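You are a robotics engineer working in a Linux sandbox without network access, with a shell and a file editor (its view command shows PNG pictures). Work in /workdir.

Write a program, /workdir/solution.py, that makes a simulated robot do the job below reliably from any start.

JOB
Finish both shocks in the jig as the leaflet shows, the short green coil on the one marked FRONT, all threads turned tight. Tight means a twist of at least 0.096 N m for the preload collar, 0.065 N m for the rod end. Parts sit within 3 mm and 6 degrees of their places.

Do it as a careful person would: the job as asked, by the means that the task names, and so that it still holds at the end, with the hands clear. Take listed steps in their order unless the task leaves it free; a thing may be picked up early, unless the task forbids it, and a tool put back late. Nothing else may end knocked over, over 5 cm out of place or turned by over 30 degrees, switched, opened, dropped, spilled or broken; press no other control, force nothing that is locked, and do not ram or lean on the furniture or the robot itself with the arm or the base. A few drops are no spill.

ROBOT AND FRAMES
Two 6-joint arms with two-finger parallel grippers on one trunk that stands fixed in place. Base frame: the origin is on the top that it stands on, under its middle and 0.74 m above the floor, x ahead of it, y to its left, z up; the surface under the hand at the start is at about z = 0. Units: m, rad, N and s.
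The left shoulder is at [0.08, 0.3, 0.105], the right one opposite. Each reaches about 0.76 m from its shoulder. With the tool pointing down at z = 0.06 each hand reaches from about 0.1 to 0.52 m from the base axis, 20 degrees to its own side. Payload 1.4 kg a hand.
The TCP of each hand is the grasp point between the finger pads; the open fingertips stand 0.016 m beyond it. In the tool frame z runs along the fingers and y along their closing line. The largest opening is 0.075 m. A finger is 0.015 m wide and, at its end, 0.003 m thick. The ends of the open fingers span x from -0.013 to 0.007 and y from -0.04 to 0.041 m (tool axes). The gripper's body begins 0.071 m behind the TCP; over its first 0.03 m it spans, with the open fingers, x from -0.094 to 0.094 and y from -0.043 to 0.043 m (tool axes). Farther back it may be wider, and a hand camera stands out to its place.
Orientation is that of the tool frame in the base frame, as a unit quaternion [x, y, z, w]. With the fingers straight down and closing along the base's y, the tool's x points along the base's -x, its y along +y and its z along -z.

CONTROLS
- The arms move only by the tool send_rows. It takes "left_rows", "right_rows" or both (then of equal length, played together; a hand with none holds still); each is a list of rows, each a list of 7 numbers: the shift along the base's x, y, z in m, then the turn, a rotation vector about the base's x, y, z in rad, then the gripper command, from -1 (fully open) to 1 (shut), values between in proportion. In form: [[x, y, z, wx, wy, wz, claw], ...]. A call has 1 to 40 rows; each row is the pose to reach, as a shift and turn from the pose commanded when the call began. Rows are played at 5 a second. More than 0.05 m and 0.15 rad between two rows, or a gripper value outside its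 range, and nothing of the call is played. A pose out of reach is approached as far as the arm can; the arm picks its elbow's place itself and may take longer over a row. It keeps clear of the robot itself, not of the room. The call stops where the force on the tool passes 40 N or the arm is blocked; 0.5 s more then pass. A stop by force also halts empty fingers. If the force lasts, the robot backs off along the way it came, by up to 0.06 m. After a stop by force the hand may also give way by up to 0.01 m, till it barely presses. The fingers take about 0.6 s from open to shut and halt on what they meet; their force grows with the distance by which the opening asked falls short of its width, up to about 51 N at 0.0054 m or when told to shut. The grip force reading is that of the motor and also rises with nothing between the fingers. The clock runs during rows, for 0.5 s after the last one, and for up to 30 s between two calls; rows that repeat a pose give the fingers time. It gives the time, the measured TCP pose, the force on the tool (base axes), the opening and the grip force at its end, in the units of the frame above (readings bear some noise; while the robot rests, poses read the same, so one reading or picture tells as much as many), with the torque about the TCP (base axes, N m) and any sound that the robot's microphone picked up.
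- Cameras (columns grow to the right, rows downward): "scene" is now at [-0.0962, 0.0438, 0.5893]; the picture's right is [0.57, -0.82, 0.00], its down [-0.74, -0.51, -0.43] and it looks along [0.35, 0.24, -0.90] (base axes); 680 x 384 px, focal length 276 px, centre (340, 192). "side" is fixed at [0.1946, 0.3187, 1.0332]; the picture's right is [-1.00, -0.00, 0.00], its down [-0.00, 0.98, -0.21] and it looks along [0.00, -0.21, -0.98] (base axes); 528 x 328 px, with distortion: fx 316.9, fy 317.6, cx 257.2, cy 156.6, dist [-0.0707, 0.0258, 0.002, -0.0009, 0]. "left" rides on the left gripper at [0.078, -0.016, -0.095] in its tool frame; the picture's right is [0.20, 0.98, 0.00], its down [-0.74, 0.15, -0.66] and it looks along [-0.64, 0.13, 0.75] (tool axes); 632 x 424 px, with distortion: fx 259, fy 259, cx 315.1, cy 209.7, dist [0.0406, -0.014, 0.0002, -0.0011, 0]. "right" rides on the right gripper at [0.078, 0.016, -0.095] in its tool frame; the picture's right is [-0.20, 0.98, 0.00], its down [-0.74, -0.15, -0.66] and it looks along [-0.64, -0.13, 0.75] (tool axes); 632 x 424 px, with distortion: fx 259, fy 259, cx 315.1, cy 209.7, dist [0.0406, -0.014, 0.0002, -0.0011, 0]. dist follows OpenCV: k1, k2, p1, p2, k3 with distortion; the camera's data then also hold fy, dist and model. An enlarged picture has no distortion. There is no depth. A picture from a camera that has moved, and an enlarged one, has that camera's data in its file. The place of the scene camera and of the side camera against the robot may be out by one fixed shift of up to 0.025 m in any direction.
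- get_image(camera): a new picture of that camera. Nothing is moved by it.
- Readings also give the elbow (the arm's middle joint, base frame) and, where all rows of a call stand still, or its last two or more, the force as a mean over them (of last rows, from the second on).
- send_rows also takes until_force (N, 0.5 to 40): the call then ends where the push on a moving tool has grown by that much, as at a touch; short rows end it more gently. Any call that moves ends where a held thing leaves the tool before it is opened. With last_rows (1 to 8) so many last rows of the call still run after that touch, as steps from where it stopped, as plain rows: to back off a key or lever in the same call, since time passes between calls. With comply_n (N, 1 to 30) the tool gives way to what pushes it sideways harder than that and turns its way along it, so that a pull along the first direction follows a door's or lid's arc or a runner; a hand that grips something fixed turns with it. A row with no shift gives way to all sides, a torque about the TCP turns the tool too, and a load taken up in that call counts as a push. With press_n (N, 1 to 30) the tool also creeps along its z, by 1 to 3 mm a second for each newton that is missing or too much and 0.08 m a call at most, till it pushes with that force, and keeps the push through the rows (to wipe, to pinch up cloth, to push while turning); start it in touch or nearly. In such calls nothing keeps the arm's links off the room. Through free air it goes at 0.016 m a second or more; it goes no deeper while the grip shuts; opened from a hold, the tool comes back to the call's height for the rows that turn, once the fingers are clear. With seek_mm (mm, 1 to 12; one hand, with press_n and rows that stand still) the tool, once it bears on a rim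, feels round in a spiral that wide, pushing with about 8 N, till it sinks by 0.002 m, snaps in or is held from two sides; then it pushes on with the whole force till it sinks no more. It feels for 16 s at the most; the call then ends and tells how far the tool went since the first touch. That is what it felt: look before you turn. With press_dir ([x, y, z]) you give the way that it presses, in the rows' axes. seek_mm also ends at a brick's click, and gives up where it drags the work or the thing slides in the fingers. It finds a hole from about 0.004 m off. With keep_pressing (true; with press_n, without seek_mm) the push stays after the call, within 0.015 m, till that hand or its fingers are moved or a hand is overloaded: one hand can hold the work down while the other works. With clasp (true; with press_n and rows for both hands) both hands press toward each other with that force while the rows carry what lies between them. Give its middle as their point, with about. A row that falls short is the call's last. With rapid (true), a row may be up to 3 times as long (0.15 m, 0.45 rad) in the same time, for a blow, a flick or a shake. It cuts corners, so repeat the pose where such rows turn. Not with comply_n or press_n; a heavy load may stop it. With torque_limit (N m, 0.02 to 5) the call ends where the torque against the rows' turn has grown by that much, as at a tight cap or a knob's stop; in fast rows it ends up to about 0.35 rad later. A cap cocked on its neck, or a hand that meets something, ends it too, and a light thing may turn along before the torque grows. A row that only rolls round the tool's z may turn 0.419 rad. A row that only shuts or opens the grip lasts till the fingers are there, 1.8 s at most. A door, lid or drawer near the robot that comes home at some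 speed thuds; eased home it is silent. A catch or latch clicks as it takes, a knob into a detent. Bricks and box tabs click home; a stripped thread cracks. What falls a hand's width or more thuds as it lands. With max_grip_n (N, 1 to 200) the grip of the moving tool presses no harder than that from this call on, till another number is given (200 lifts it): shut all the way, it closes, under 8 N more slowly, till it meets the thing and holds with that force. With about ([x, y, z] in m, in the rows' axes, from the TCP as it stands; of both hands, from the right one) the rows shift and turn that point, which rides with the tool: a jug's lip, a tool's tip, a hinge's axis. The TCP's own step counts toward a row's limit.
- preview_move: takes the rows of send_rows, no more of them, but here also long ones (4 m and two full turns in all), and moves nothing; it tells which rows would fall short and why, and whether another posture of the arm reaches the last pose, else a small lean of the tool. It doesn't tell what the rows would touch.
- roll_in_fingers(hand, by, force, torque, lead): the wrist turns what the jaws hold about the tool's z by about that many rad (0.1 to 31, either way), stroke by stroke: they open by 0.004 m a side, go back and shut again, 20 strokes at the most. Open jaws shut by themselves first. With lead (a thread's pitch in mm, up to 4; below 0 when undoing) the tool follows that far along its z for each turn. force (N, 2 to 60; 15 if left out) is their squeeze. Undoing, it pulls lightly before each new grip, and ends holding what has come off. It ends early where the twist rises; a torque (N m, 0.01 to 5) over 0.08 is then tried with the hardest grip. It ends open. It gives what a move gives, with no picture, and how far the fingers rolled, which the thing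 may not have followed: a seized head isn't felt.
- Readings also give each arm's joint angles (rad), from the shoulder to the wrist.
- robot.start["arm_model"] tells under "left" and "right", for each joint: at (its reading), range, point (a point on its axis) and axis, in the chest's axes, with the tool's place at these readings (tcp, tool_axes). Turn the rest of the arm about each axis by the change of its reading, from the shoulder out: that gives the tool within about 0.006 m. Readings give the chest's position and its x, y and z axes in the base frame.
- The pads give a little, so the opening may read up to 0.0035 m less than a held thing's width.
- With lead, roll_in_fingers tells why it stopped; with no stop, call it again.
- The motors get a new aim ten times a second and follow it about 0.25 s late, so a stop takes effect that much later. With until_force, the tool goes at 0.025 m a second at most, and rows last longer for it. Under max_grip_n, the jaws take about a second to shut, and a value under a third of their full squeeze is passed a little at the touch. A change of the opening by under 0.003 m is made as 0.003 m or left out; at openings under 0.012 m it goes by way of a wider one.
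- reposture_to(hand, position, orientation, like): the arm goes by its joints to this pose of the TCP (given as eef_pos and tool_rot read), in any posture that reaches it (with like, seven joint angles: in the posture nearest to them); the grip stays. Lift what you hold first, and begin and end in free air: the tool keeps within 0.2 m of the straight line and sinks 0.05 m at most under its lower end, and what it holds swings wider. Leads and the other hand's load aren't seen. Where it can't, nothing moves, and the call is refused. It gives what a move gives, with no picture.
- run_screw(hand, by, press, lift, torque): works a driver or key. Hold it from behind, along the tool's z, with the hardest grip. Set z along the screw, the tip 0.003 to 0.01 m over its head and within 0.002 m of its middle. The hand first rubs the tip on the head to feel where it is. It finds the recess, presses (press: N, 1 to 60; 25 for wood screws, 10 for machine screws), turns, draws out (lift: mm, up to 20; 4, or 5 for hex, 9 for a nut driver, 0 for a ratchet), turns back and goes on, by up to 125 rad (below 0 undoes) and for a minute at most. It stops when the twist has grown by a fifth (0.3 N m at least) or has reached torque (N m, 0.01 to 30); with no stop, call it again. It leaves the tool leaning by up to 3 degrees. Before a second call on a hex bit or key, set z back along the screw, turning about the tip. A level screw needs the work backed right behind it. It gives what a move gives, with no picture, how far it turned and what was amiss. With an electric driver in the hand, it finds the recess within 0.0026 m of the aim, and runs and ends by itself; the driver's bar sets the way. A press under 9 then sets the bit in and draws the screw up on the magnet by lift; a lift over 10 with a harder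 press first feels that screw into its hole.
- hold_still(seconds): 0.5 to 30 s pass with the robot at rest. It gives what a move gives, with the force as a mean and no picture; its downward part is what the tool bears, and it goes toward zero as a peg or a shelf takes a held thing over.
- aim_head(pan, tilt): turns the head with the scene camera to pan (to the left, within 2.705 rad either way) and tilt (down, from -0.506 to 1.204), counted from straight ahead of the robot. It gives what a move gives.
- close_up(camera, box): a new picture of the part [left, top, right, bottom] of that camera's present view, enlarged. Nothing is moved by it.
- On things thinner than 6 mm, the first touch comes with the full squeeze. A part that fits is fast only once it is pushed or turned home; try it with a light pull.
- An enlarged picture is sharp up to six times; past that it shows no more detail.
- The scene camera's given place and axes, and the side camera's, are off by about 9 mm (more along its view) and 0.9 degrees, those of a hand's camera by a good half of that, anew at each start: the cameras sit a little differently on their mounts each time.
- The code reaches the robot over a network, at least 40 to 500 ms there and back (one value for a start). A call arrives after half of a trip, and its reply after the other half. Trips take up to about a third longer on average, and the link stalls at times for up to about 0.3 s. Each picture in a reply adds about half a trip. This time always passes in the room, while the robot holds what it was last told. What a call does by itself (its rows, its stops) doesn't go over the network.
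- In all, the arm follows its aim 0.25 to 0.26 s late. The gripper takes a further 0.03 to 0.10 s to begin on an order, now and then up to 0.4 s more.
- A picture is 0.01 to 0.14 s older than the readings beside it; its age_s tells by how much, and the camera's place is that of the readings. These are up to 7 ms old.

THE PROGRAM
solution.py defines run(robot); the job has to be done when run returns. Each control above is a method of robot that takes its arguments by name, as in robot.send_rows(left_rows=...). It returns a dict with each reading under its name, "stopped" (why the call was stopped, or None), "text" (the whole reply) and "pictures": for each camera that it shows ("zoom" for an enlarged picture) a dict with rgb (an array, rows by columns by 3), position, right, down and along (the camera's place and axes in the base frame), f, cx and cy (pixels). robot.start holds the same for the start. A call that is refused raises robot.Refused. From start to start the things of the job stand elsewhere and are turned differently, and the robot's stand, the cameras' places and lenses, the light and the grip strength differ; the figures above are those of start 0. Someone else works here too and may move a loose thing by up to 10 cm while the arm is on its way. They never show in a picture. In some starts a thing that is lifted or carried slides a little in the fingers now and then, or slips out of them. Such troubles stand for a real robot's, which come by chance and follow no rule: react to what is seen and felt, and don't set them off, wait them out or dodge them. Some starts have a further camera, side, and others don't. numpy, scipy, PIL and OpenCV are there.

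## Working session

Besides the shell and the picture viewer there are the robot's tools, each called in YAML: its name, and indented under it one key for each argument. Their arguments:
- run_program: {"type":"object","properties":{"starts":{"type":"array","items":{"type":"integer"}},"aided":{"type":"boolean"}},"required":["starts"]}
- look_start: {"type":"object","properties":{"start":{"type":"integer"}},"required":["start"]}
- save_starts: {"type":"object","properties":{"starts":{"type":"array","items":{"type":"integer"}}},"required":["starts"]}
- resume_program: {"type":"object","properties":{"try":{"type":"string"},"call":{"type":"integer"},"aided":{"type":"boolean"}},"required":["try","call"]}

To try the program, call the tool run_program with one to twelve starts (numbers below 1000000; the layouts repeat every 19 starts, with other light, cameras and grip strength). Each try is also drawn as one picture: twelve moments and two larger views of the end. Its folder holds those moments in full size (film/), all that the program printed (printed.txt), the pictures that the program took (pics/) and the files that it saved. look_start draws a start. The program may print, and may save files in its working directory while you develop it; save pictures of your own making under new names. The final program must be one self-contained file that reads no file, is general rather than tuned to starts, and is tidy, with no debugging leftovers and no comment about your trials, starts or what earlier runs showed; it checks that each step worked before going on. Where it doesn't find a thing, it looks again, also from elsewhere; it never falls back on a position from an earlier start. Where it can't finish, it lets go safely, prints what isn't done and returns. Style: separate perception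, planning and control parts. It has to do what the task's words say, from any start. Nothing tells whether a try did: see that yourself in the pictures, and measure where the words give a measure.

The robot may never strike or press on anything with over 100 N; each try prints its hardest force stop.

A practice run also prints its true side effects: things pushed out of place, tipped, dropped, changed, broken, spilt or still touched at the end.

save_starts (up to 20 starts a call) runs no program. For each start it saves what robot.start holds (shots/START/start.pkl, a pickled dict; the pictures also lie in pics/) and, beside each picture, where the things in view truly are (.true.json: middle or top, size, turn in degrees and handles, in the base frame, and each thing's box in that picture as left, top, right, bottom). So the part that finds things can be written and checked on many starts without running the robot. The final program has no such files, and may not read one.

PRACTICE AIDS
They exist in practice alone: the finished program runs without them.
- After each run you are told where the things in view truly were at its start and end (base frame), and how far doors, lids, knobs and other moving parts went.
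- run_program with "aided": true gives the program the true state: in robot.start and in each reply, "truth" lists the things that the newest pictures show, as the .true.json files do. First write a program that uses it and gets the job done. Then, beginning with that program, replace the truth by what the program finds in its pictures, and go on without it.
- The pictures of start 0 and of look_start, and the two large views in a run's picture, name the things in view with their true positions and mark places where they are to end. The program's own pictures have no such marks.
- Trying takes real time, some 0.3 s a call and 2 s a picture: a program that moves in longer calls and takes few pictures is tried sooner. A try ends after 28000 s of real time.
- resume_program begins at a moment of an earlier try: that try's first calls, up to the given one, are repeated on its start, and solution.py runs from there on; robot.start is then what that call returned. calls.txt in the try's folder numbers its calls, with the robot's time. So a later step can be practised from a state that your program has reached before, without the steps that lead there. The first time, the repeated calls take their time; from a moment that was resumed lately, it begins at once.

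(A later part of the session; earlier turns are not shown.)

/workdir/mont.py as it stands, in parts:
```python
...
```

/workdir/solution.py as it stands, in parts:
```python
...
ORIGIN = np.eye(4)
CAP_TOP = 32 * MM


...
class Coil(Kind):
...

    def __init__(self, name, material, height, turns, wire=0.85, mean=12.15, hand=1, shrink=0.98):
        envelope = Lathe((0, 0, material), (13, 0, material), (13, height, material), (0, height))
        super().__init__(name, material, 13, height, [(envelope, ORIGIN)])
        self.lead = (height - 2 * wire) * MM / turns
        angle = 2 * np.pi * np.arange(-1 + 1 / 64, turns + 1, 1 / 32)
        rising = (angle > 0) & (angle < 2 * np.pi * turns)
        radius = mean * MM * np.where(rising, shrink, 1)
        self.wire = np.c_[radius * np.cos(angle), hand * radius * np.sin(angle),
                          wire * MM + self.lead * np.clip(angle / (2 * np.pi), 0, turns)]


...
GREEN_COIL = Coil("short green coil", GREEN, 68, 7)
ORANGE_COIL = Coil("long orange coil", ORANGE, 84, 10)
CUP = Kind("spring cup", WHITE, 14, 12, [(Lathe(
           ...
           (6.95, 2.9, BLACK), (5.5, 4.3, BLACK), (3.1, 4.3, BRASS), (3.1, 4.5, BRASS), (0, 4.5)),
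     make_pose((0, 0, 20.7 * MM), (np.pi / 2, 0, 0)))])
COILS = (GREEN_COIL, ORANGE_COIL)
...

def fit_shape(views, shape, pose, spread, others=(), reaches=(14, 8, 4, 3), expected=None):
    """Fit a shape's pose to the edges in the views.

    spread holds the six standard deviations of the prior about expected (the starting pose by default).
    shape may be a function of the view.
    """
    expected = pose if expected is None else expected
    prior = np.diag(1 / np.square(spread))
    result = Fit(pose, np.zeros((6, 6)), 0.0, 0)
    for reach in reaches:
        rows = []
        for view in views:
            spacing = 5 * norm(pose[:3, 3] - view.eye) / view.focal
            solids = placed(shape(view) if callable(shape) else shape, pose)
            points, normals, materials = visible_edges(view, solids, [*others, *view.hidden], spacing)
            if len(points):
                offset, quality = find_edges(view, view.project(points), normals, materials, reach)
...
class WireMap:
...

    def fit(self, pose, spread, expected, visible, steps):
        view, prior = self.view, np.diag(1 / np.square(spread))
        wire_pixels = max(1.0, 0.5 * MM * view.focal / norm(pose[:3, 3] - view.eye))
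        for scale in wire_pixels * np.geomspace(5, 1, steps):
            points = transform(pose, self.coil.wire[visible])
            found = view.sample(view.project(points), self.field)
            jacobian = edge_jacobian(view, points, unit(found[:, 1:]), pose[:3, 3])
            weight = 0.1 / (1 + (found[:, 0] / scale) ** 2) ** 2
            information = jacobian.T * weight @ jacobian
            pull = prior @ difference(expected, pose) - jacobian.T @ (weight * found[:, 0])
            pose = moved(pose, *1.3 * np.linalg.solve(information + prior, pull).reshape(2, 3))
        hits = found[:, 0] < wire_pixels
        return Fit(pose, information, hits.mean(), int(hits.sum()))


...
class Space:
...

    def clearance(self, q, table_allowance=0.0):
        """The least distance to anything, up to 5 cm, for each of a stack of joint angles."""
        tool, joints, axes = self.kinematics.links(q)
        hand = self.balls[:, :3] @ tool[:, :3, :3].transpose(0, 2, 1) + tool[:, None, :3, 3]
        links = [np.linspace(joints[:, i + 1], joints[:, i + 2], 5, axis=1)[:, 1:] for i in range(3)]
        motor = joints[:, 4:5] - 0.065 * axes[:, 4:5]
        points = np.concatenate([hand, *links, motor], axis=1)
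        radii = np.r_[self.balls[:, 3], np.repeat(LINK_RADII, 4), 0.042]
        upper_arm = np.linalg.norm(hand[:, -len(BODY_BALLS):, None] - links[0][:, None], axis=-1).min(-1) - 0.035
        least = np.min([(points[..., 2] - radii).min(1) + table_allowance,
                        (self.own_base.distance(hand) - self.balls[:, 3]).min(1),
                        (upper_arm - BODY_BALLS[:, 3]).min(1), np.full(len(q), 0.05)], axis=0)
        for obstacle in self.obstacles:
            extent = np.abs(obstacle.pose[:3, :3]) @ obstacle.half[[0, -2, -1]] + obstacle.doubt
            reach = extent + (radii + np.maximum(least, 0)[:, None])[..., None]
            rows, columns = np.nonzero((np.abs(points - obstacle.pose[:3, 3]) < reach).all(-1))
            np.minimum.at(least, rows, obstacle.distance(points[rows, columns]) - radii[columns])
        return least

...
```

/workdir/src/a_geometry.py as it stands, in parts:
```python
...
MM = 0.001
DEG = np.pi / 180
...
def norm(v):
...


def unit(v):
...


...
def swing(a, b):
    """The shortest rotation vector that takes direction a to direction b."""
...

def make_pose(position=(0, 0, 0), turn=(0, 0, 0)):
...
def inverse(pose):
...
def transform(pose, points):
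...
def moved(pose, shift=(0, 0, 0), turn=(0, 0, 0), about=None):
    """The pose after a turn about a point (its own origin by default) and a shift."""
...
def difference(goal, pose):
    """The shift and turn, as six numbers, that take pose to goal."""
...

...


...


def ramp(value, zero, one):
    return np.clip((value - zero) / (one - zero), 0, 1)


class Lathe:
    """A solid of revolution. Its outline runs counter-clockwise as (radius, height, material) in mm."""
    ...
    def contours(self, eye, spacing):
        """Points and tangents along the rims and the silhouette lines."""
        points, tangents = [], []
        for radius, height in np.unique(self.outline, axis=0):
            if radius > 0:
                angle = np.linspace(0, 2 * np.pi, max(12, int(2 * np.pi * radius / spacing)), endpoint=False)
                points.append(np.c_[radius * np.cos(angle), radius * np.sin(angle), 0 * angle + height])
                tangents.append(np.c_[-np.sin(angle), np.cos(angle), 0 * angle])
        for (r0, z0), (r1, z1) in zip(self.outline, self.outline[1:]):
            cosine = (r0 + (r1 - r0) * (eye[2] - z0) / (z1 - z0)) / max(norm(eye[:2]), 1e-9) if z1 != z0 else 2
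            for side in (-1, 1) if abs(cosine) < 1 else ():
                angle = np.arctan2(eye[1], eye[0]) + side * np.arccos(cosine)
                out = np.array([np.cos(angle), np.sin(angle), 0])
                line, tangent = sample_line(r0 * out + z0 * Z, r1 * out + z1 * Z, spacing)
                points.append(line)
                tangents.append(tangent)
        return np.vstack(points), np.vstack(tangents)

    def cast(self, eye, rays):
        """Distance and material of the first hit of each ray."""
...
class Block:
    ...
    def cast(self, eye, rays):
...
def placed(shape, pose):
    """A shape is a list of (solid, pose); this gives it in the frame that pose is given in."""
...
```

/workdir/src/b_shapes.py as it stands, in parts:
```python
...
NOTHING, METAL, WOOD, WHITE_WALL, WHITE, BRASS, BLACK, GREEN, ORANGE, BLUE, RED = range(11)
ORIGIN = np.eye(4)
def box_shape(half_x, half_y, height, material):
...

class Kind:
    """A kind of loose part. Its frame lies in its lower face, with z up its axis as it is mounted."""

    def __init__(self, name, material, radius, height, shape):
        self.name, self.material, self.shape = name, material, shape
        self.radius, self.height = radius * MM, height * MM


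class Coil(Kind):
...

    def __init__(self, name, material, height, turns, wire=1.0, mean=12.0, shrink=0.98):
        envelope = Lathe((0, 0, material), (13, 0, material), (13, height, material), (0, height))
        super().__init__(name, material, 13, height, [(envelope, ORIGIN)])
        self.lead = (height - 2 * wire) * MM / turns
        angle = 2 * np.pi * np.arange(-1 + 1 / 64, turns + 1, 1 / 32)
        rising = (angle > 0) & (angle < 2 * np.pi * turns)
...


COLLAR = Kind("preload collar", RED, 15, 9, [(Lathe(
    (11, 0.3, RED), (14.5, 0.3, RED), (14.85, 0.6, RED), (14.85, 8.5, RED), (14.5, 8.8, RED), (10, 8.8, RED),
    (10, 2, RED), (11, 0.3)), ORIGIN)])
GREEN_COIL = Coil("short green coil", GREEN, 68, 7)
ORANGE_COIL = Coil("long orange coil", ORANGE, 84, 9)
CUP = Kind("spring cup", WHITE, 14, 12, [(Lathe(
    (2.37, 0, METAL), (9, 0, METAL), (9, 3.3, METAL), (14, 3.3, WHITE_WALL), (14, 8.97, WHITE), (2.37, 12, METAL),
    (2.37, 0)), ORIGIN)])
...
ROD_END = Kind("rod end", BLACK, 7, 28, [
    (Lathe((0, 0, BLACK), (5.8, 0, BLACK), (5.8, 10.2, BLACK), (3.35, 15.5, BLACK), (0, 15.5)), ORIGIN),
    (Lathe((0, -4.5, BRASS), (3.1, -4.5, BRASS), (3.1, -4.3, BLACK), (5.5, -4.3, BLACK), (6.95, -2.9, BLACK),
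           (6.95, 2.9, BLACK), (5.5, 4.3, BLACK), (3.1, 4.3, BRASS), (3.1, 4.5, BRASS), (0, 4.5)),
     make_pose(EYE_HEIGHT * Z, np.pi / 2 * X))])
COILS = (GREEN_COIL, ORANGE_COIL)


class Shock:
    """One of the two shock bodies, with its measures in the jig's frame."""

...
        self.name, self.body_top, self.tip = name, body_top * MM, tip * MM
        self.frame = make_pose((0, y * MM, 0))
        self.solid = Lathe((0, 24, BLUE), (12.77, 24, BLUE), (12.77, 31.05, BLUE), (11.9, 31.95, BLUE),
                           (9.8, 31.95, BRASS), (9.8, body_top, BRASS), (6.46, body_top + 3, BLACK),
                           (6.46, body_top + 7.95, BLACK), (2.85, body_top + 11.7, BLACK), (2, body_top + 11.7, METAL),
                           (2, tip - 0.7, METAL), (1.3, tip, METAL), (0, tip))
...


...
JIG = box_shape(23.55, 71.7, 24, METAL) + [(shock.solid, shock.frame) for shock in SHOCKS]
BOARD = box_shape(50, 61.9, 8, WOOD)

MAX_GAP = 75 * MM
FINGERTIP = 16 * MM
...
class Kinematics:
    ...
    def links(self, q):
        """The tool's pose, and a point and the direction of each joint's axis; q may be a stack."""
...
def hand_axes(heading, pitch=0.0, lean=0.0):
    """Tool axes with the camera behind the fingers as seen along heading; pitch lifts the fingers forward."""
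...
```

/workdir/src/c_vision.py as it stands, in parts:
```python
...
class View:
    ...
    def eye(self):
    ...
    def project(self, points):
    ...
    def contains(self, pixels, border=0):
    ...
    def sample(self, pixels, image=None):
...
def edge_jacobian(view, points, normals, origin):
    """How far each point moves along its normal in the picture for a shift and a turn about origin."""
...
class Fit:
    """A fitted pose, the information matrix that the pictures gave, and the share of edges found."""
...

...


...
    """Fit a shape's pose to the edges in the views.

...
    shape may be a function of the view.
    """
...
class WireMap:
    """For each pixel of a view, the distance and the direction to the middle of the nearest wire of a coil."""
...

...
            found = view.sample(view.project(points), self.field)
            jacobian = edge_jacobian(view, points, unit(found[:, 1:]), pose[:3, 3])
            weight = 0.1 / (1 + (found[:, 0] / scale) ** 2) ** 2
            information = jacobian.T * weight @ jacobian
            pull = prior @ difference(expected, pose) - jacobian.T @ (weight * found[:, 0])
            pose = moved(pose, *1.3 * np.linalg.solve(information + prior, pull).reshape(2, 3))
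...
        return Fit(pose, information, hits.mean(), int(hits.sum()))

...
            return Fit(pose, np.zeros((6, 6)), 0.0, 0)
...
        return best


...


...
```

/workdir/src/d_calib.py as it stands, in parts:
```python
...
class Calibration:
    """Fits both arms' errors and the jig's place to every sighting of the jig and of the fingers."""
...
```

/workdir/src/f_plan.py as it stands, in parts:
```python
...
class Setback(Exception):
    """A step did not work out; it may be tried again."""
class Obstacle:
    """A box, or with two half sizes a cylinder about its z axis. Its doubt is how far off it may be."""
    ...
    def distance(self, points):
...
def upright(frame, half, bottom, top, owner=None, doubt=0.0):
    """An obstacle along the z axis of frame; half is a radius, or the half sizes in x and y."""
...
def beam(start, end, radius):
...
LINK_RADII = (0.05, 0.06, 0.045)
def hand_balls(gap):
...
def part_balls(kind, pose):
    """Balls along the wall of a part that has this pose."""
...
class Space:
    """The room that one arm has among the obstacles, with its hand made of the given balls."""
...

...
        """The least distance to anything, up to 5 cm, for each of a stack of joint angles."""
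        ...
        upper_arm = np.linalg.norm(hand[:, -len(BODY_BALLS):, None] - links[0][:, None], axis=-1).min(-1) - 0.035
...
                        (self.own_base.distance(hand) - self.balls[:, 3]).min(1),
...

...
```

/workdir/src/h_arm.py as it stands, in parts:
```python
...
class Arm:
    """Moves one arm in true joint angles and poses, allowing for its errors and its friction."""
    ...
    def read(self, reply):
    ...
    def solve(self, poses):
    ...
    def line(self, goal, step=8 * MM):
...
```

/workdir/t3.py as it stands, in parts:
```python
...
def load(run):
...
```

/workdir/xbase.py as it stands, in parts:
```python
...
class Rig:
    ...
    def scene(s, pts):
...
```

View /workdir/v/a.jpg

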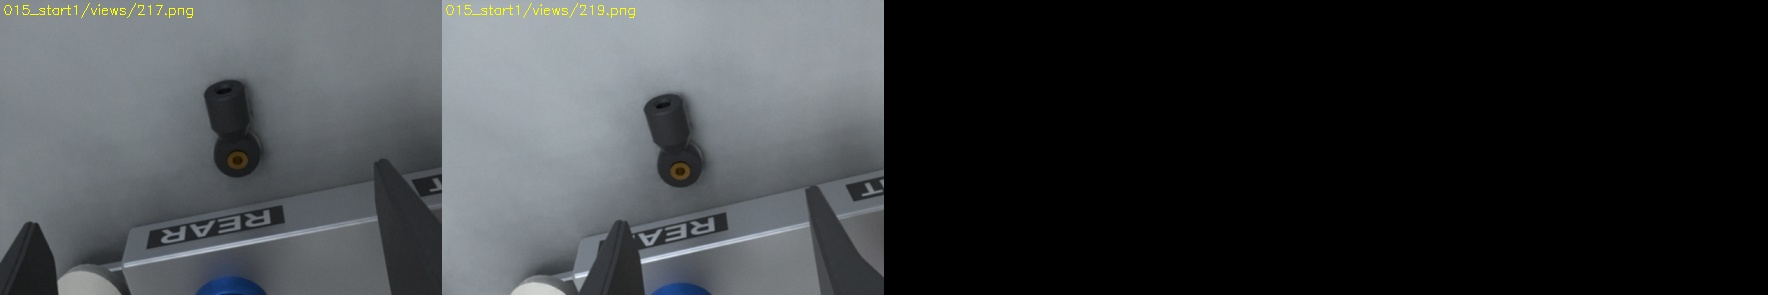

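```bash
cd /workdir && python3 - <<'E'
import re
s=open('src/a_geometry.py').read()
s=s.replace('''def ramp(''','''def spun(angles):
    """A stack of poses turned about z."""
    return np.array([make_pose(turn=angle * Z) for angle in angles])


def cube(centre, half):
    return centre + half * np.array(list(itertools.product((-1, 1), repeat=3)))


def ramp(''')
open('src/a_geometry.py','w').write(s)

s=open('src/b_shapes.py').read()
a=s.index("class Shock:");b=s.index("class Kind:")
s=s[:a]+s[b:]
s=s.replace("CAP_TOP = 32 * MM\n","")
s=s.replace("turns, wire=0.85, mean=12.15, hand=1, shrink=0.98):","turns, wire=1.0, mean=12.0, shrink=0.98):").replace("hand * radius * np.sin","radius * np.sin").replace("ORANGE, 84, 10)","ORANGE, 84, 9)")
s=s.replace('''COILS = (GREEN_COIL, ORANGE_COIL)
''','''COILS = (GREEN_COIL, ORANGE_COIL)


class Shock:
    """One of the two shock bodies, with its measures in the jig's frame."""

    def __init__(self, name, y, body_top, tip, coil):
        self.name, self.body_top, self.tip = name, body_top * MM, tip * MM
        self.frame = make_pose((0, y * MM, 0))
        self.solid = Lathe((0, 24, BLUE), (12.77, 24, BLUE), (12.77, 31.05, BLUE), (11.9, 31.95, BLUE),
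                           (9.8, 31.95, BRASS), (9.8, body_top, BRASS), (6.46, body_top + 3, BLACK),
                           (6.46, body_top + 7.95, BLACK), (2.85, body_top + 11.7, BLACK), (2, body_top + 11.7, METAL),
                           (2, tip - 0.7, METAL), (1.3, tip, METAL), (0, tip))
        self.seats = {COLLAR: 32 * MM, coil: 41 * MM, CUP: 37.9 * MM + coil.height, ROD_END: 49.9 * MM + coil.height}


FRONT, REAR = SHOCKS = Shock("FRONT", 42.1, 75.9, 125.1, GREEN_COIL), Shock("REAR", -42.1, 89.9, 141.0, ORANGE_COIL)
JIG = box_shape(23.55, 71.7, 24, METAL) + [(shock.solid, shock.frame) for shock in SHOCKS]
BOARD = box_shape(50, 61.9, 8, WOOD)
''')
s=s.replace("make_pose((0, 0, 20.7 * MM), (np.pi / 2, 0, 0))","make_pose(EYE_HEIGHT * Z, np.pi / 2 * X)").replace("ROD_END = Kind","EYE_HEIGHT = 20.7 * MM\nROD_END = Kind")
open('src/b_shapes.py','w').write(s)

s=open('src/c_vision.py').read()
s=s.replace('''def fit_shape(views, shape, pose, spread, others=(), reaches=(14, 8, 4, 3), expected=None):
    """Fit a shape's pose to the edges in the views.

    spread holds the six standard deviations of the prior about expected (the starting pose by default).
''','''def belief(shift, turn, axes=np.eye(3)):
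    """The information matrix of a pose that is known to these standard deviations along and about the axes."""
    both = np.kron(np.eye(2), axes)
    return both / np.r_[shift * np.ones(3), turn * np.ones(3)] ** 2 @ both.T


def fit_shape(views, shape, pose, prior, others=(), reaches=(14, 8, 4, 3), expected=None):
    """Fit a shape's pose to the edges in the views.

    prior is the information matrix of the expected pose (the starting pose by default).
''').replace("    prior = np.diag(1 / np.square(spread))\n    result","    result")
a=s.index("    def fit(self, pose, spread, expected, visible, steps):")
s=s[:a]+'''    def slide(self, pose, wire, prior, expected):
        """Pull the points of the wire, from this pose, onto the nearest wires in the picture."""
        view = self.view
        tolerance = max(1.0, 0.6 * MM * view.focal / norm(pose[:3, 3] - view.eye))
        expected = moved(pose, expected[:3, 3] - pose[:3, 3], swing(pose[:3, 2], expected[:3, 2]))
        for scale in tolerance * np.geomspace(5, 1, 14):
            points = transform(pose, wire)
            found = view.sample(view.project(points), self.field)
            jacobian = edge_jacobian(view, points, unit(found[:, 1:]), pose[:3, 3])
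            weight = 0.1 / (1 + (found[:, 0] / scale) ** 2) ** 2
            information = jacobian.T * weight @ jacobian
            pull = prior @ difference(expected, pose) - jacobian.T @ (weight * found[:, 0])
            pose = moved(pose, *1.3 * np.linalg.solve(information + prior, pull).reshape(2, 3))
        hits = found[:, 0] < tolerance
        return Fit(pose, information, hits.mean(), int(hits.sum()))

    def fit(self, pose, prior, others):
        """Fit the coil near pose, whatever its spin and even if it is a turn or two off along its axis."""
        view, points = self.view, transform(pose, self.coil.wire)
        depth = cast([*others, *view.hidden], view.eye, unit(points - view.eye))[0]
        wire = self.coil.wire[(depth > np.linalg.norm(points - view.eye, axis=1)) & view.contains(view.project(points))]
        if len(wire) < 40:
            return Fit(pose, np.zeros((6, 6)), 0.0, 0)
        best = best_fit(self.slide(start, wire, prior, pose) for start in pose @ spun(np.arange(6) * np.pi / 3))
        for size in (1.0, 0.4):
            screws = [make_pose(turns * self.coil.lead * Z, 2 * np.pi * turns * Z)
                      for turns in size * np.array([-1.5, -1, -0.5, -0.25, 0, 0.25, 0.5, 1, 1.5])]
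            best = best_fit(self.slide(best.pose @ screw, wire, prior, pose) for screw in screws)
        return best


def best_fit(fits):
    return max(fits, key=lambda fit: fit.support * fit.count / (fit.count + 10))


def fit_part(view, kind, starts, prior, others=()):
    """The best fit of a part from any of the starting poses."""
    if kind in COILS:
        wires = WireMap(view, kind)
        return best_fit(wires.fit(start, prior, others) for start in starts)
    reach = int(np.clip(4 * MM * view.focal / norm(starts[0][:3, 3] - view.eye), 8, 30))
    return best_fit(fit_shape([view], kind.shape, start, prior, others, (reach, reach * 2 // 3, 8, 4, 3, 3))
                    for start in starts)
'''
open('src/c_vision.py','w').write(s)

s=open('src/f_plan.py').read()
s=s.replace("def clearance(self, q, table_allowance=0.0):","def clearance(self, q):")
s=s.replace("least = np.min([(points[..., 2] - radii).min(1) + table_allowance,","""above_table = points[..., 2] - radii
        above_table[:, :len(self.balls)] *= np.where(self.balls[:, 2] > 0, 5, 1)  # fingertips may come close
        least = np.min([above_table.min(1),""")
open('src/f_plan.py','w').write(s)
E
cat > src/g_task.py <<'E'

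# =============================================================================
# Planning: what is known of the scene, and the choice of grips and places
# =============================================================================

HOVER = 35 * MM
HEADINGS = np.arange(-180, 180, 10) * DEG
PARKED = np.array([0.15, -0.5, 1.65, 1.4, 0, 0])


class Part:
    """A loose part; while it is held, its pose is given in the tool's frame."""

    def __init__(self, kind, pose):
        self.kind, self.pose = kind, pose

    @property
    def centre(self):
        return transform(self.pose, self.kind.height / 2 * Z)


class Scene:
    """Where everything is believed to be."""

    def __init__(self, calibration):
        self.calibration = calibration
        self.parts, self.furniture = [], []
        self.mounted = {shock: [] for shock in SHOCKS}

    @property
    def jig(self):
        return self.calibration.jig

    def on_axis(self, shock, height):
        return self.jig @ shock.frame @ make_pose(height * Z)

    def jig_shape(self):
        """The jig with those of its mounted parts that are good to take a bearing on."""
        return JIG + [solid for shock in SHOCKS for kind in self.mounted[shock] if kind in (COLLAR, CUP)
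                      for solid in placed(kind.shape, shock.frame @ make_pose(shock.seats[kind] * Z))]

    def obstacles(self):
        found = [upright(make_pose((-0.02, 0, 0)), 0.07, 0, 0.7), *self.furniture]
        found += [upright(part.pose, part.kind.radius, 0, part.kind.height, part) for part in self.parts]
        if self.jig is not None:
            found += [upright(self.jig, (0.024, 0.072), 0, 0.024), upright(self.jig, (0.012, 0.09), 0, 0.006)]
            for shock in SHOCKS:
                frame = self.on_axis(shock, 0)
                found += [upright(frame @ make_pose(0.032 * X), (0.009, 0.009), 0, 0.022),
                          upright(frame, 0.01, 0, shock.body_top + 0.008, shock),
                          upright(frame, 0.002, 0, shock.tip, shock)]
                found += [upright(frame, kind.radius, 0, shock.seats[kind] + kind.height, shock)
                          for kind in self.mounted[shock]]
        return found


def grip_poses(frames, pitches, reach):
    """Tool poses that grip at the origin of each frame, across its z axis, with the tips reach below it."""
    axes = (frames[:, None, :3, :3] @ hand_axes(0, np.asarray(pitches))).reshape(-1, 3, 3)
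    sine, cosine = -unit(axes[:, 2, ::2]).T
    x = (1 + 5 * sine) * MM
    z = FINGERTIP - (reach - np.maximum((7 * MM - x) * sine, (-5 * MM - x) * sine)) / np.maximum(cosine, 0.6)
    poses = np.repeat(frames, len(pitches), axis=0)
    poses[:, :3, :3] = axes
    poses[:, :3, 3] -= axes[:, :, 0] * x[:, None] + axes[:, :, 2] * z[:, None]
    return poses


def grips(part):
    """Ways to take the part from above, as (tool poses, the part's pose, width, fit to mount it with)."""
    kind, pose = part.kind, part.pose
    if kind is ROD_END:
        pitches, spins, reach = np.r_[-140:-45:8, 52:145:8], (-np.pi / 2, np.pi / 2), 3.2 * MM
        places = [(pose, EYE_HEIGHT, 14 * MM, True), (pose, 5 * MM, 12 * MM, False)]
    elif kind in COILS:
        pitches, spins, reach = np.arange(-90, 91, 10), HEADINGS, 10 * MM
        places = [(end, height, 26 * MM, True) for end in (pose, pose @ make_pose(kind.height * Z, np.pi * X))
                  for height in (kind.height / 2, kind.height - 17 * MM) if end[2, 2] > -0.7]
    else:
        pitches, spins, reach = np.arange(-20, 51, 10), HEADINGS, 4 * MM
        places = [(pose, (5.5 if kind is COLLAR else 6.3) * MM, 2 * kind.radius, True)]
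    for (end, height, width, firm), pitch in itertools.product(places, pitches * DEG):
        tools = grip_poses(end @ make_pose(height * Z) @ spun(spins), [pitch], reach)
        tools = tools[(tools[:, 2, 2] < -0.55) & (np.abs(tools[:, 2, 1]) < 0.55)]
        if len(tools):
            yield tools, end, width, firm


def square_hold(hold):
    """The held part's frame, spun about its own axis so that its y axis follows the closing line."""
    x = unit(np.cross(Y, hold[:3, 2]))
    return make_pose(hold[:3, 3], np.c_[x, np.cross(hold[:3, 2], x), hold[:3, 2]])


def release_height(kind, shock):
    return shock.tip - 75 * MM if kind is COLLAR else shock.seats[kind]


def resting_pose(part, hold):
    """How a part that lay like this, and is now held like this, can rest on the table at the origin."""
    kind = part.kind
    if abs(part.pose[2, 2]) > 0.7:
        return ORIGIN
    tilt, height = (98 * DEG, 5.6 * MM) if kind is ROD_END else (90 * DEG, kind.radius)
    lying = make_pose(height * Z, -np.sign(hold[0, 2]) * tilt * Y) @ make_pose(-kind.height / 2 * Z)
    return lying @ inverse(square_hold(hold)) @ hold


class Pick:
    """A planned grip on a part, and whether the part can be mounted without setting it down again."""

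    def __init__(self, score, arm, part, pose, tool, width, direct):
        self.score, self.arm, self.part, self.pose = score, arm, part, pose
        self.tool, self.width, self.direct = tool, width, direct


class Planner:
    """Chooses arms, grips and places by the room that they leave."""

    def __init__(self, scene, arms):
        self.scene, self.arms = scene, arms

    @staticmethod
    def parked(arm):
        return PARKED * (np.sign(arm.kinematics.base[1]), 1, 1, 1, 1, 1)

    def space(self, arm, gap, held=None, ignore=None, other_parked=True):
        other = self.arms[1 - self.arms.index(arm)]
        tool, joints, _ = other.kinematics.links(self.parked(other) if other_parked else other.joints)
        obstacles = [each for each in self.scene.obstacles() if ignore is None or each.owner is not ignore]
        obstacles += [beam(joints[i + 1], joints[i + 2], radius) for i, radius in enumerate(LINK_RADII)]
        obstacles += [upright(tool, (0.11, 0.05), -0.19, FINGERTIP), beam(joints[0] * (1, 1, 0), joints[0], 0.06)]
        balls = hand_balls(gap) if held is None else np.vstack([part_balls(held.kind, held.pose), hand_balls(gap)])
        return Space(arm.kinematics, obstacles, balls)

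    @staticmethod
    def rate(arm, space, paths):
        """Scores from 0 to 3 for tool poses stacked by path and station; negative where a path is barred."""
        joints = arm.kinematics.joints(paths)
        margin = arm.margin(joints).min(1)
        scores = np.full(len(paths), -9.0)
        usable = margin > 0.04
        if usable.any():
            room = space.clearance(joints[usable].reshape(-1, 6)).reshape(usable.sum(), -1).min(1)
            scores[usable] = np.where(room < 0, room, 1.7 * ramp(room, 0, 6 * MM) + 0.3 * ramp(room, 0, 20 * MM)
                                      + np.sqrt(ramp(margin[usable], 0.04, 0.6)))
        return scores

    def mounting(self, arm, kind, hold, shock):
        """The best score and heading for lowering a part that is held like this onto the shock."""
        heights = np.linspace(shock.tip + 14 * MM, release_height(kind, shock), 3)
        stations = np.array([self.scene.on_axis(shock, height) for height in heights])
        paths = stations @ spun(HEADINGS)[:, None] @ inverse(square_hold(hold))
        scores = self.rate(arm, self.space(arm, 2 * kind.radius + 12 * MM), paths)
        scores = np.where(scores < 0, scores, scores * (0.9 + 0.1 * np.cos(HEADINGS)))
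        return scores.max(), HEADINGS[scores.argmax()]

    def pick(self, part, shock, mountings=None, only_direct=False):
        """The best way to take the part for the shock, or None."""
        mountings = {} if mountings is None else mountings
        picks = []
        for (tools, pose, width, firm), arm in itertools.product(grips(part), self.arms):
            hold = inverse(tools[0]) @ pose
            key = arm, *np.round(hold[::2, 2], 2), round(hold[:3, 3] @ hold[:3, 2] / (6 * MM))
            if firm and key not in mountings:
                mountings[key] = self.mounting(arm, part.kind, hold, shock)[0]
            direct = firm and mountings[key] > 1.6
            if direct or not only_direct:
                paths = np.stack([make_pose(lift * Z) @ tools for lift in (0, HOVER)], axis=1)
                scores = self.rate(arm, self.space(arm, width + 9 * MM, ignore=part), paths)
                bonus = 0.5 * mountings[key] if direct else -0.3 * tools[:, 2, 2]
                scores = np.where(scores < 0, -9, scores + bonus + 0.3 * firm - np.abs(tools[:, 2, 1]))
                picks.append(Pick(scores.max(), arm, part, pose, tools[scores.argmax()], width, direct))
        return max((pick for pick in picks if pick.score > -9), key=lambda pick: pick.score, default=None)

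    def free_spots(self, room):
        """Places on the table between the arms with at least that much room, the roomiest first."""
        grid = np.array(list(itertools.product(np.arange(0.12, 0.37, 0.015), np.arange(-0.33, 0.34, 0.015), [0.005])))
        obstacles = self.scene.obstacles() + [upright(make_pose(arm.kinematics.base), 0.13, -1, 1) for arm in self.arms]
        free = np.minimum(np.min([each.distance(grid) for each in obstacles], axis=0), room + 0.04)
        worth = np.where(free > room, 1 + free - 0.05 * np.linalg.norm(grid - 0.2 * X, axis=1), 0)
        while worth.max() > 0:
            spot = grid[worth.argmax()]
            worth[np.linalg.norm(grid - spot, axis=1) < 0.05] = 0
            yield spot * (1, 1, 0)

    def relay(self, arm, resting, shock):
        """Where to set the held part down so that a better grip can be taken; gives the part's pose."""
        kind, mountings, best, best_score = arm.held.kind, {}, None, -1
        space = self.space(arm, 2 * kind.radius + 12 * MM)
        for spot in itertools.islice(self.free_spots(kind.height / 2 + 18 * MM), 12):
            poses = make_pose(spot) @ spun(HEADINGS[::2]) @ resting
            paths = np.stack([make_pose(lift * Z) @ poses for lift in (3 * MM, HOVER)], axis=1)
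            scores = self.rate(arm, space, paths @ inverse(arm.held.pose))
            for i in np.argsort(-scores)[:1 if resting is ORIGIN else None]:
                if scores[i] > 1:
                    pick = self.pick(Part(kind, poses[i]), shock, mountings, only_direct=True)
                    score = scores[i] / 3 + (pick.score if pick else 0)
                    if score > best_score:
                        best, best_score = poses[i], score
            if best_score > 5.2:
                break
        if best is None:
            raise Setback(f"no room to set the {kind.name} down")
        return best

    def turning_poses(self, shock, height, pitch, headings):
        return grip_poses(self.scene.on_axis(shock, height) @ spun(headings), [pitch], 4 * MM)

    def way_in(self, shock, height, pitch, headings):
        """Tool poses, by heading and station, from above the shaft down to a grip at that height."""
        if height > shock.tip:
            stations = [(height + 22 * MM, max(pitch, 25 * DEG)), (height, pitch)]
        else:
            stations = [(shock.tip + 15 * MM, 30 * DEG), (shock.tip - 30 * MM, 10 * DEG),
                        (shock.tip - 70 * MM, pitch), (height, pitch)]
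        return np.stack([self.turning_poses(shock, *station, headings) for station in stations], axis=1)

    def strokes(self, shock, height, pitches):
        """The arm, the pitch, the heading to come in by and the run of headings for the longest strokes."""
        headings, best = HEADINGS[::-1], None
        for arm, pitch in itertools.product(self.arms, pitches):
            space = self.space(arm, 40 * MM)
            free = self.rate(arm, space, self.turning_poses(shock, height, pitch, headings)[:, None]) > 1.8
            entry = self.rate(arm, space, self.way_in(shock, height, pitch, headings))
            for run in np.split(np.flatnonzero(free), np.flatnonzero(np.diff(np.flatnonzero(free)) > 1) + 1):
                if len(run) > 3 and entry[run].max() > 1 and (best is None or len(run) > len(best[3])):
                    best = arm, pitch, headings[run[entry[run].argmax()]], headings[run]
        if best is None:
            raise Setback("no room to turn it")
        return best
E
cat > t10.py <<'E'
exec(open('dv.py').read())
import json,types
exec(open('xtruth.py').read())
def mk(n):
    rb=types.SimpleNamespace(start=pickle.load(open(f'shots/{n}/start.pkl','rb')));T={}
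    for f in glob.glob(f'shots/{n}/pics/*.true.json'):
        d=json.load(open(f));d=d if isinstance(d,list) else d.get('things',d)
        for t in d:T[t['name'],tuple(t['centre'])]=t
    T=list(T.values());arms=[Arm(rb,h) for h in ('left','right')];sc=Scene(Calibration([a.model for a in arms]));sc.calibration.jig=true_jig(T);fill_scene(sc,T)
    return sc,Planner(sc,arms),T
if __name__=='__main__':
  for n in map(int,sys.argv[1:]):
    sc,pl,T=mk(n);out=[];t0=time.time()
    for step in range(4):
        for shock in SHOCKS:
            kind=list(shock.seats)[step];c=[p for p in sc.parts if p.kind is kind]
            P=[p for p in (pl.pick(p,shock) for p in c) if p]
            if not P: out.append('%s NONE%d'%(kind.name[-3:],len(c))+''.join(str((p.centre*1000).round()) for p in c))
            else:
                p=max(P,key=lambda p:p.score);sc.parts.remove(p.part);H=inverse(p.tool)@p.pose;o='%s %s%.1f/%d'%(kind.name[-3:],p.arm.side[0],p.score,np.arctan2(-H[0,2],-H[2,2])/DEG)
                if not p.direct:
                    p.arm.held=Part(kind,H);R=pl.relay(p.arm,resting_pose(p.part,H),shock);p.arm.held=None;p=pl.pick(Part(kind,R),shock);H=inverse(p.tool)@p.pose
                    o+='>%s%.1f/%d%s'%(p.arm.side[0],p.score,np.arctan2(-H[0,2],-H[2,2])/DEG,'' if p.direct else 'NO')
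                out.append(o)
            sc.mounted[shock].append(kind)
            if step in (0,3):
                try:b=pl.strokes(shock,0.039,np.array([-12,-9])*DEG) if step==0 else pl.strokes(shock,shock.seats[kind]+.021,np.array([10,20,30])*DEG);out[-1]+='(%s%d)'%(b[0].side[0],len(b[3])*10-10)
                except Setback:out[-1]+='(NOTURN)'
    print(n,' | '.join(out),'%.0fs'%(time.time()-t0),flush=True)
E
cat > xtruth.py <<'E'
KINDS = {k.name: k for k in (COLLAR, CUP, ROD_END, GREEN_COIL, ORANGE_COIL)}
def true_jig(T):
    l = min((t for t in T if t['name'] == 'leaflet'), key=lambda t: t['centre'][1])['centre']
    return make_pose([0.305 if l[0] > 0.5 else 0.255, l[1] + 0.51, 0])
def fill_scene(sc, T):
    A = ORIGIN if sc.jig is None else sc.jig @ inverse(true_jig(T)); sc.parts = []; sc.furniture = []
    for t in T:
        P = A @ make_pose(t['centre'], (0, 0, t['yaw'] * DEG)); h = np.array(t['size']) / 2
        if t['name'] == 'leaflet': sc.furniture.append(Obstacle(P @ make_pose((0, 0.0, -0.015), (-0.47, 0, 0)), (0.21, 0.036, 0.149)))
        elif t['name'] in KINDS:
            k = KINDS[t['name']]
            if t['tilt'] > 60: P = P @ make_pose(turn=(t['tilt'] * DEG, 0, 0))
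            sc.parts.append(Part(k, P @ make_pose((0, 0, -k.height / 2))))
        elif t['name'] == 'peg board': sc.furniture.append(upright(P, h[:2], -0.01, -0.002))
        else: sc.furniture.append(Obstacle(P, h))
E
export OMP_NUM_THREADS=1; (python3 t10.py 0 1 2 3 4 5 6 7 8 > /tmp/a.txt 2>&1 & python3 t10.py 9 10 11 12 13 14 15 16 17 18 > /tmp/b.txt 2>&1; wait); cat /tmp/a.txt /tmp/b.txt
```

```text
0 lar l4.6/29(l130) | lar l4.6/40(l210) | oil r4.7/50 | oil l4.7/40 | cup r4.6/40 | cup r4.6/40 | end r2.7/132>r4.3/92(l210) | end NONE1[399.  63.   6.](l150) 4s
1 lar l4.6/40(l110) | lar r4.0/20(r110) | oil l4.7/50 | oil r4.7/50 | cup l4.6/40 | cup r4.2/40 | end l4.2/-67(l170) | end l3.2/140>r4.3/76(r140) 5s
2 lar r4.6/29(l120) | lar r4.3/20(l30) | oil l4.0/-49 | oil l4.5/40 | cup l4.2/29 | cup l2.9/50 | end r4.4/-59(l210) | end r3.4/124>r4.4/76(l150) 7s
3 lar r4.6/40(l110) | lar l4.6/29(r110) | oil l4.5/-49 | oil r4.3/-59 | cup l4.6/40 | cup r4.6/40 | end l4.1/-67(l200) | end l3.3/100>r4.3/-67(r150) 5s
4 lar r4.6/40(l130) | lar r4.6/40(l210) | oil l4.1/59 | oil l4.2/70 | cup l4.6/29 | cup r4.6/40 | end l4.3/-59(l210) | end l2.5/84(l150) 5s
5 lar l4.6/40(r210) | lar r4.5/29(r90) | oil l4.7/50 | oil r4.7/40 | cup l4.6/40 | cup r3.8/-19 | end r4.1/76(r170) | end l4.1/100(r170) 4s
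6 lar l4.6/40(l90) | lar r4.6/40(r110) | oil l4.7/50 | oil r4.7/50 | cup l4.6/40 | cup l4.4/40 | end l3.5/116>r4.4/76(l170) | end NONE1[344. -10.   6.](r140) 6s
7 lar l4.6/40(l110) | lar r4.6/40(r110) | oil l4.7/50 | oil r4.7/50 | cup l4.6/40 | cup l4.5/50 | end l4.2/76(l170) | end r3.5/-75(r140) 4s
8 lar r4.6/40(l130) | lar r4.6/40(l210) | oil r4.7/50 | oil l4.7/40 | cup l4.6/40 | cup r4.0/40 | end r4.3/92(l210) | end l3.8/-67(l150) 4s
9 lar l4.6/40(l90) | lar l4.6/40(NOTURN) | oil r4.6/50 | oil l4.7/50 | cup r4.6/40 | cup r4.6/29 | end r2.3/-91>r4.3/84(l150) | end r2.0/-116>r4.3/-59(r150) 7s
10 lar l4.6/40(l110) | lar r4.6/40(r110) | oil l4.3/-49 | oil r4.4/-59 | cup l4.6/40 | cup r4.6/40 | end l4.4/-59(l170) | end l4.0/92(r140) 5s
11 lar l4.6/40(l110) | lar l4.6/40(r110) | oil l4.7/50 | oil r4.7/50 | cup l4.6/40 | cup l4.1/29 | end r4.3/76(l170) | end r3.4/108>l4.3/76(r140) 6s
12 lar r4.6/40(r60) | lar l4.5/29(r110) | oil r4.7/50 | oil l4.7/40 | cup r4.6/29 | cup r4.6/40 | end l4.4/-59(l200) | end l4.0/68(r150) 5s
13 lar r4.6/40(r200) | lar l4.6/40(r130) | oil l4.7/50 | oil l4.4/80 | cup l4.6/40 | cup l4.6/40 | end l4.2/84(r170) | end l3.1/-99>l4.4/84(r170) 6s
14 lar r4.6/40(l130) | lar l4.1/40(l110) | oil r4.6/50 | oil l4.6/40 | cup r4.6/40 | cup l3.6/50 | end r4.1/-52(l210) | end l4.0/84(l150) 4s
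15 lar r4.6/40(r110) | lar l4.4/50(r50) | oil r3.8/-70 | oil r4.7/40 | cup l4.6/40 | cup r3.9/-19 | end r4.1/-67(r170) | end r2.6/124>l4.5/76(r170) 4s
16 lar l4.6/40(l110) | lar r4.6/40(r60) | oil l4.7/50 | oil l4.7/50 | cup l4.6/40 | cup r4.6/40 | end l3.2/-107>l4.3/-59(l170) | end l2.4/140>r4.2/-59(r140) 8s
17 lar l4.6/40(l110) | lar l4.6/40(r110) | oil l4.7/50 | oil l4.3/59 | cup l4.6/40 | cup r3.9/9 | end r4.5/68(l170) | end l2.8/-67>l4.3/76(r140) 5s
18 lar l4.6/40(NOTURN) | lar r4.6/40(l60) | oil r4.7/50 | oil r4.7/50 | cup l4.6/40 | cup r4.1/40 | end r4.2/76(l170) | end r4.2/-59(r140) 4s
```

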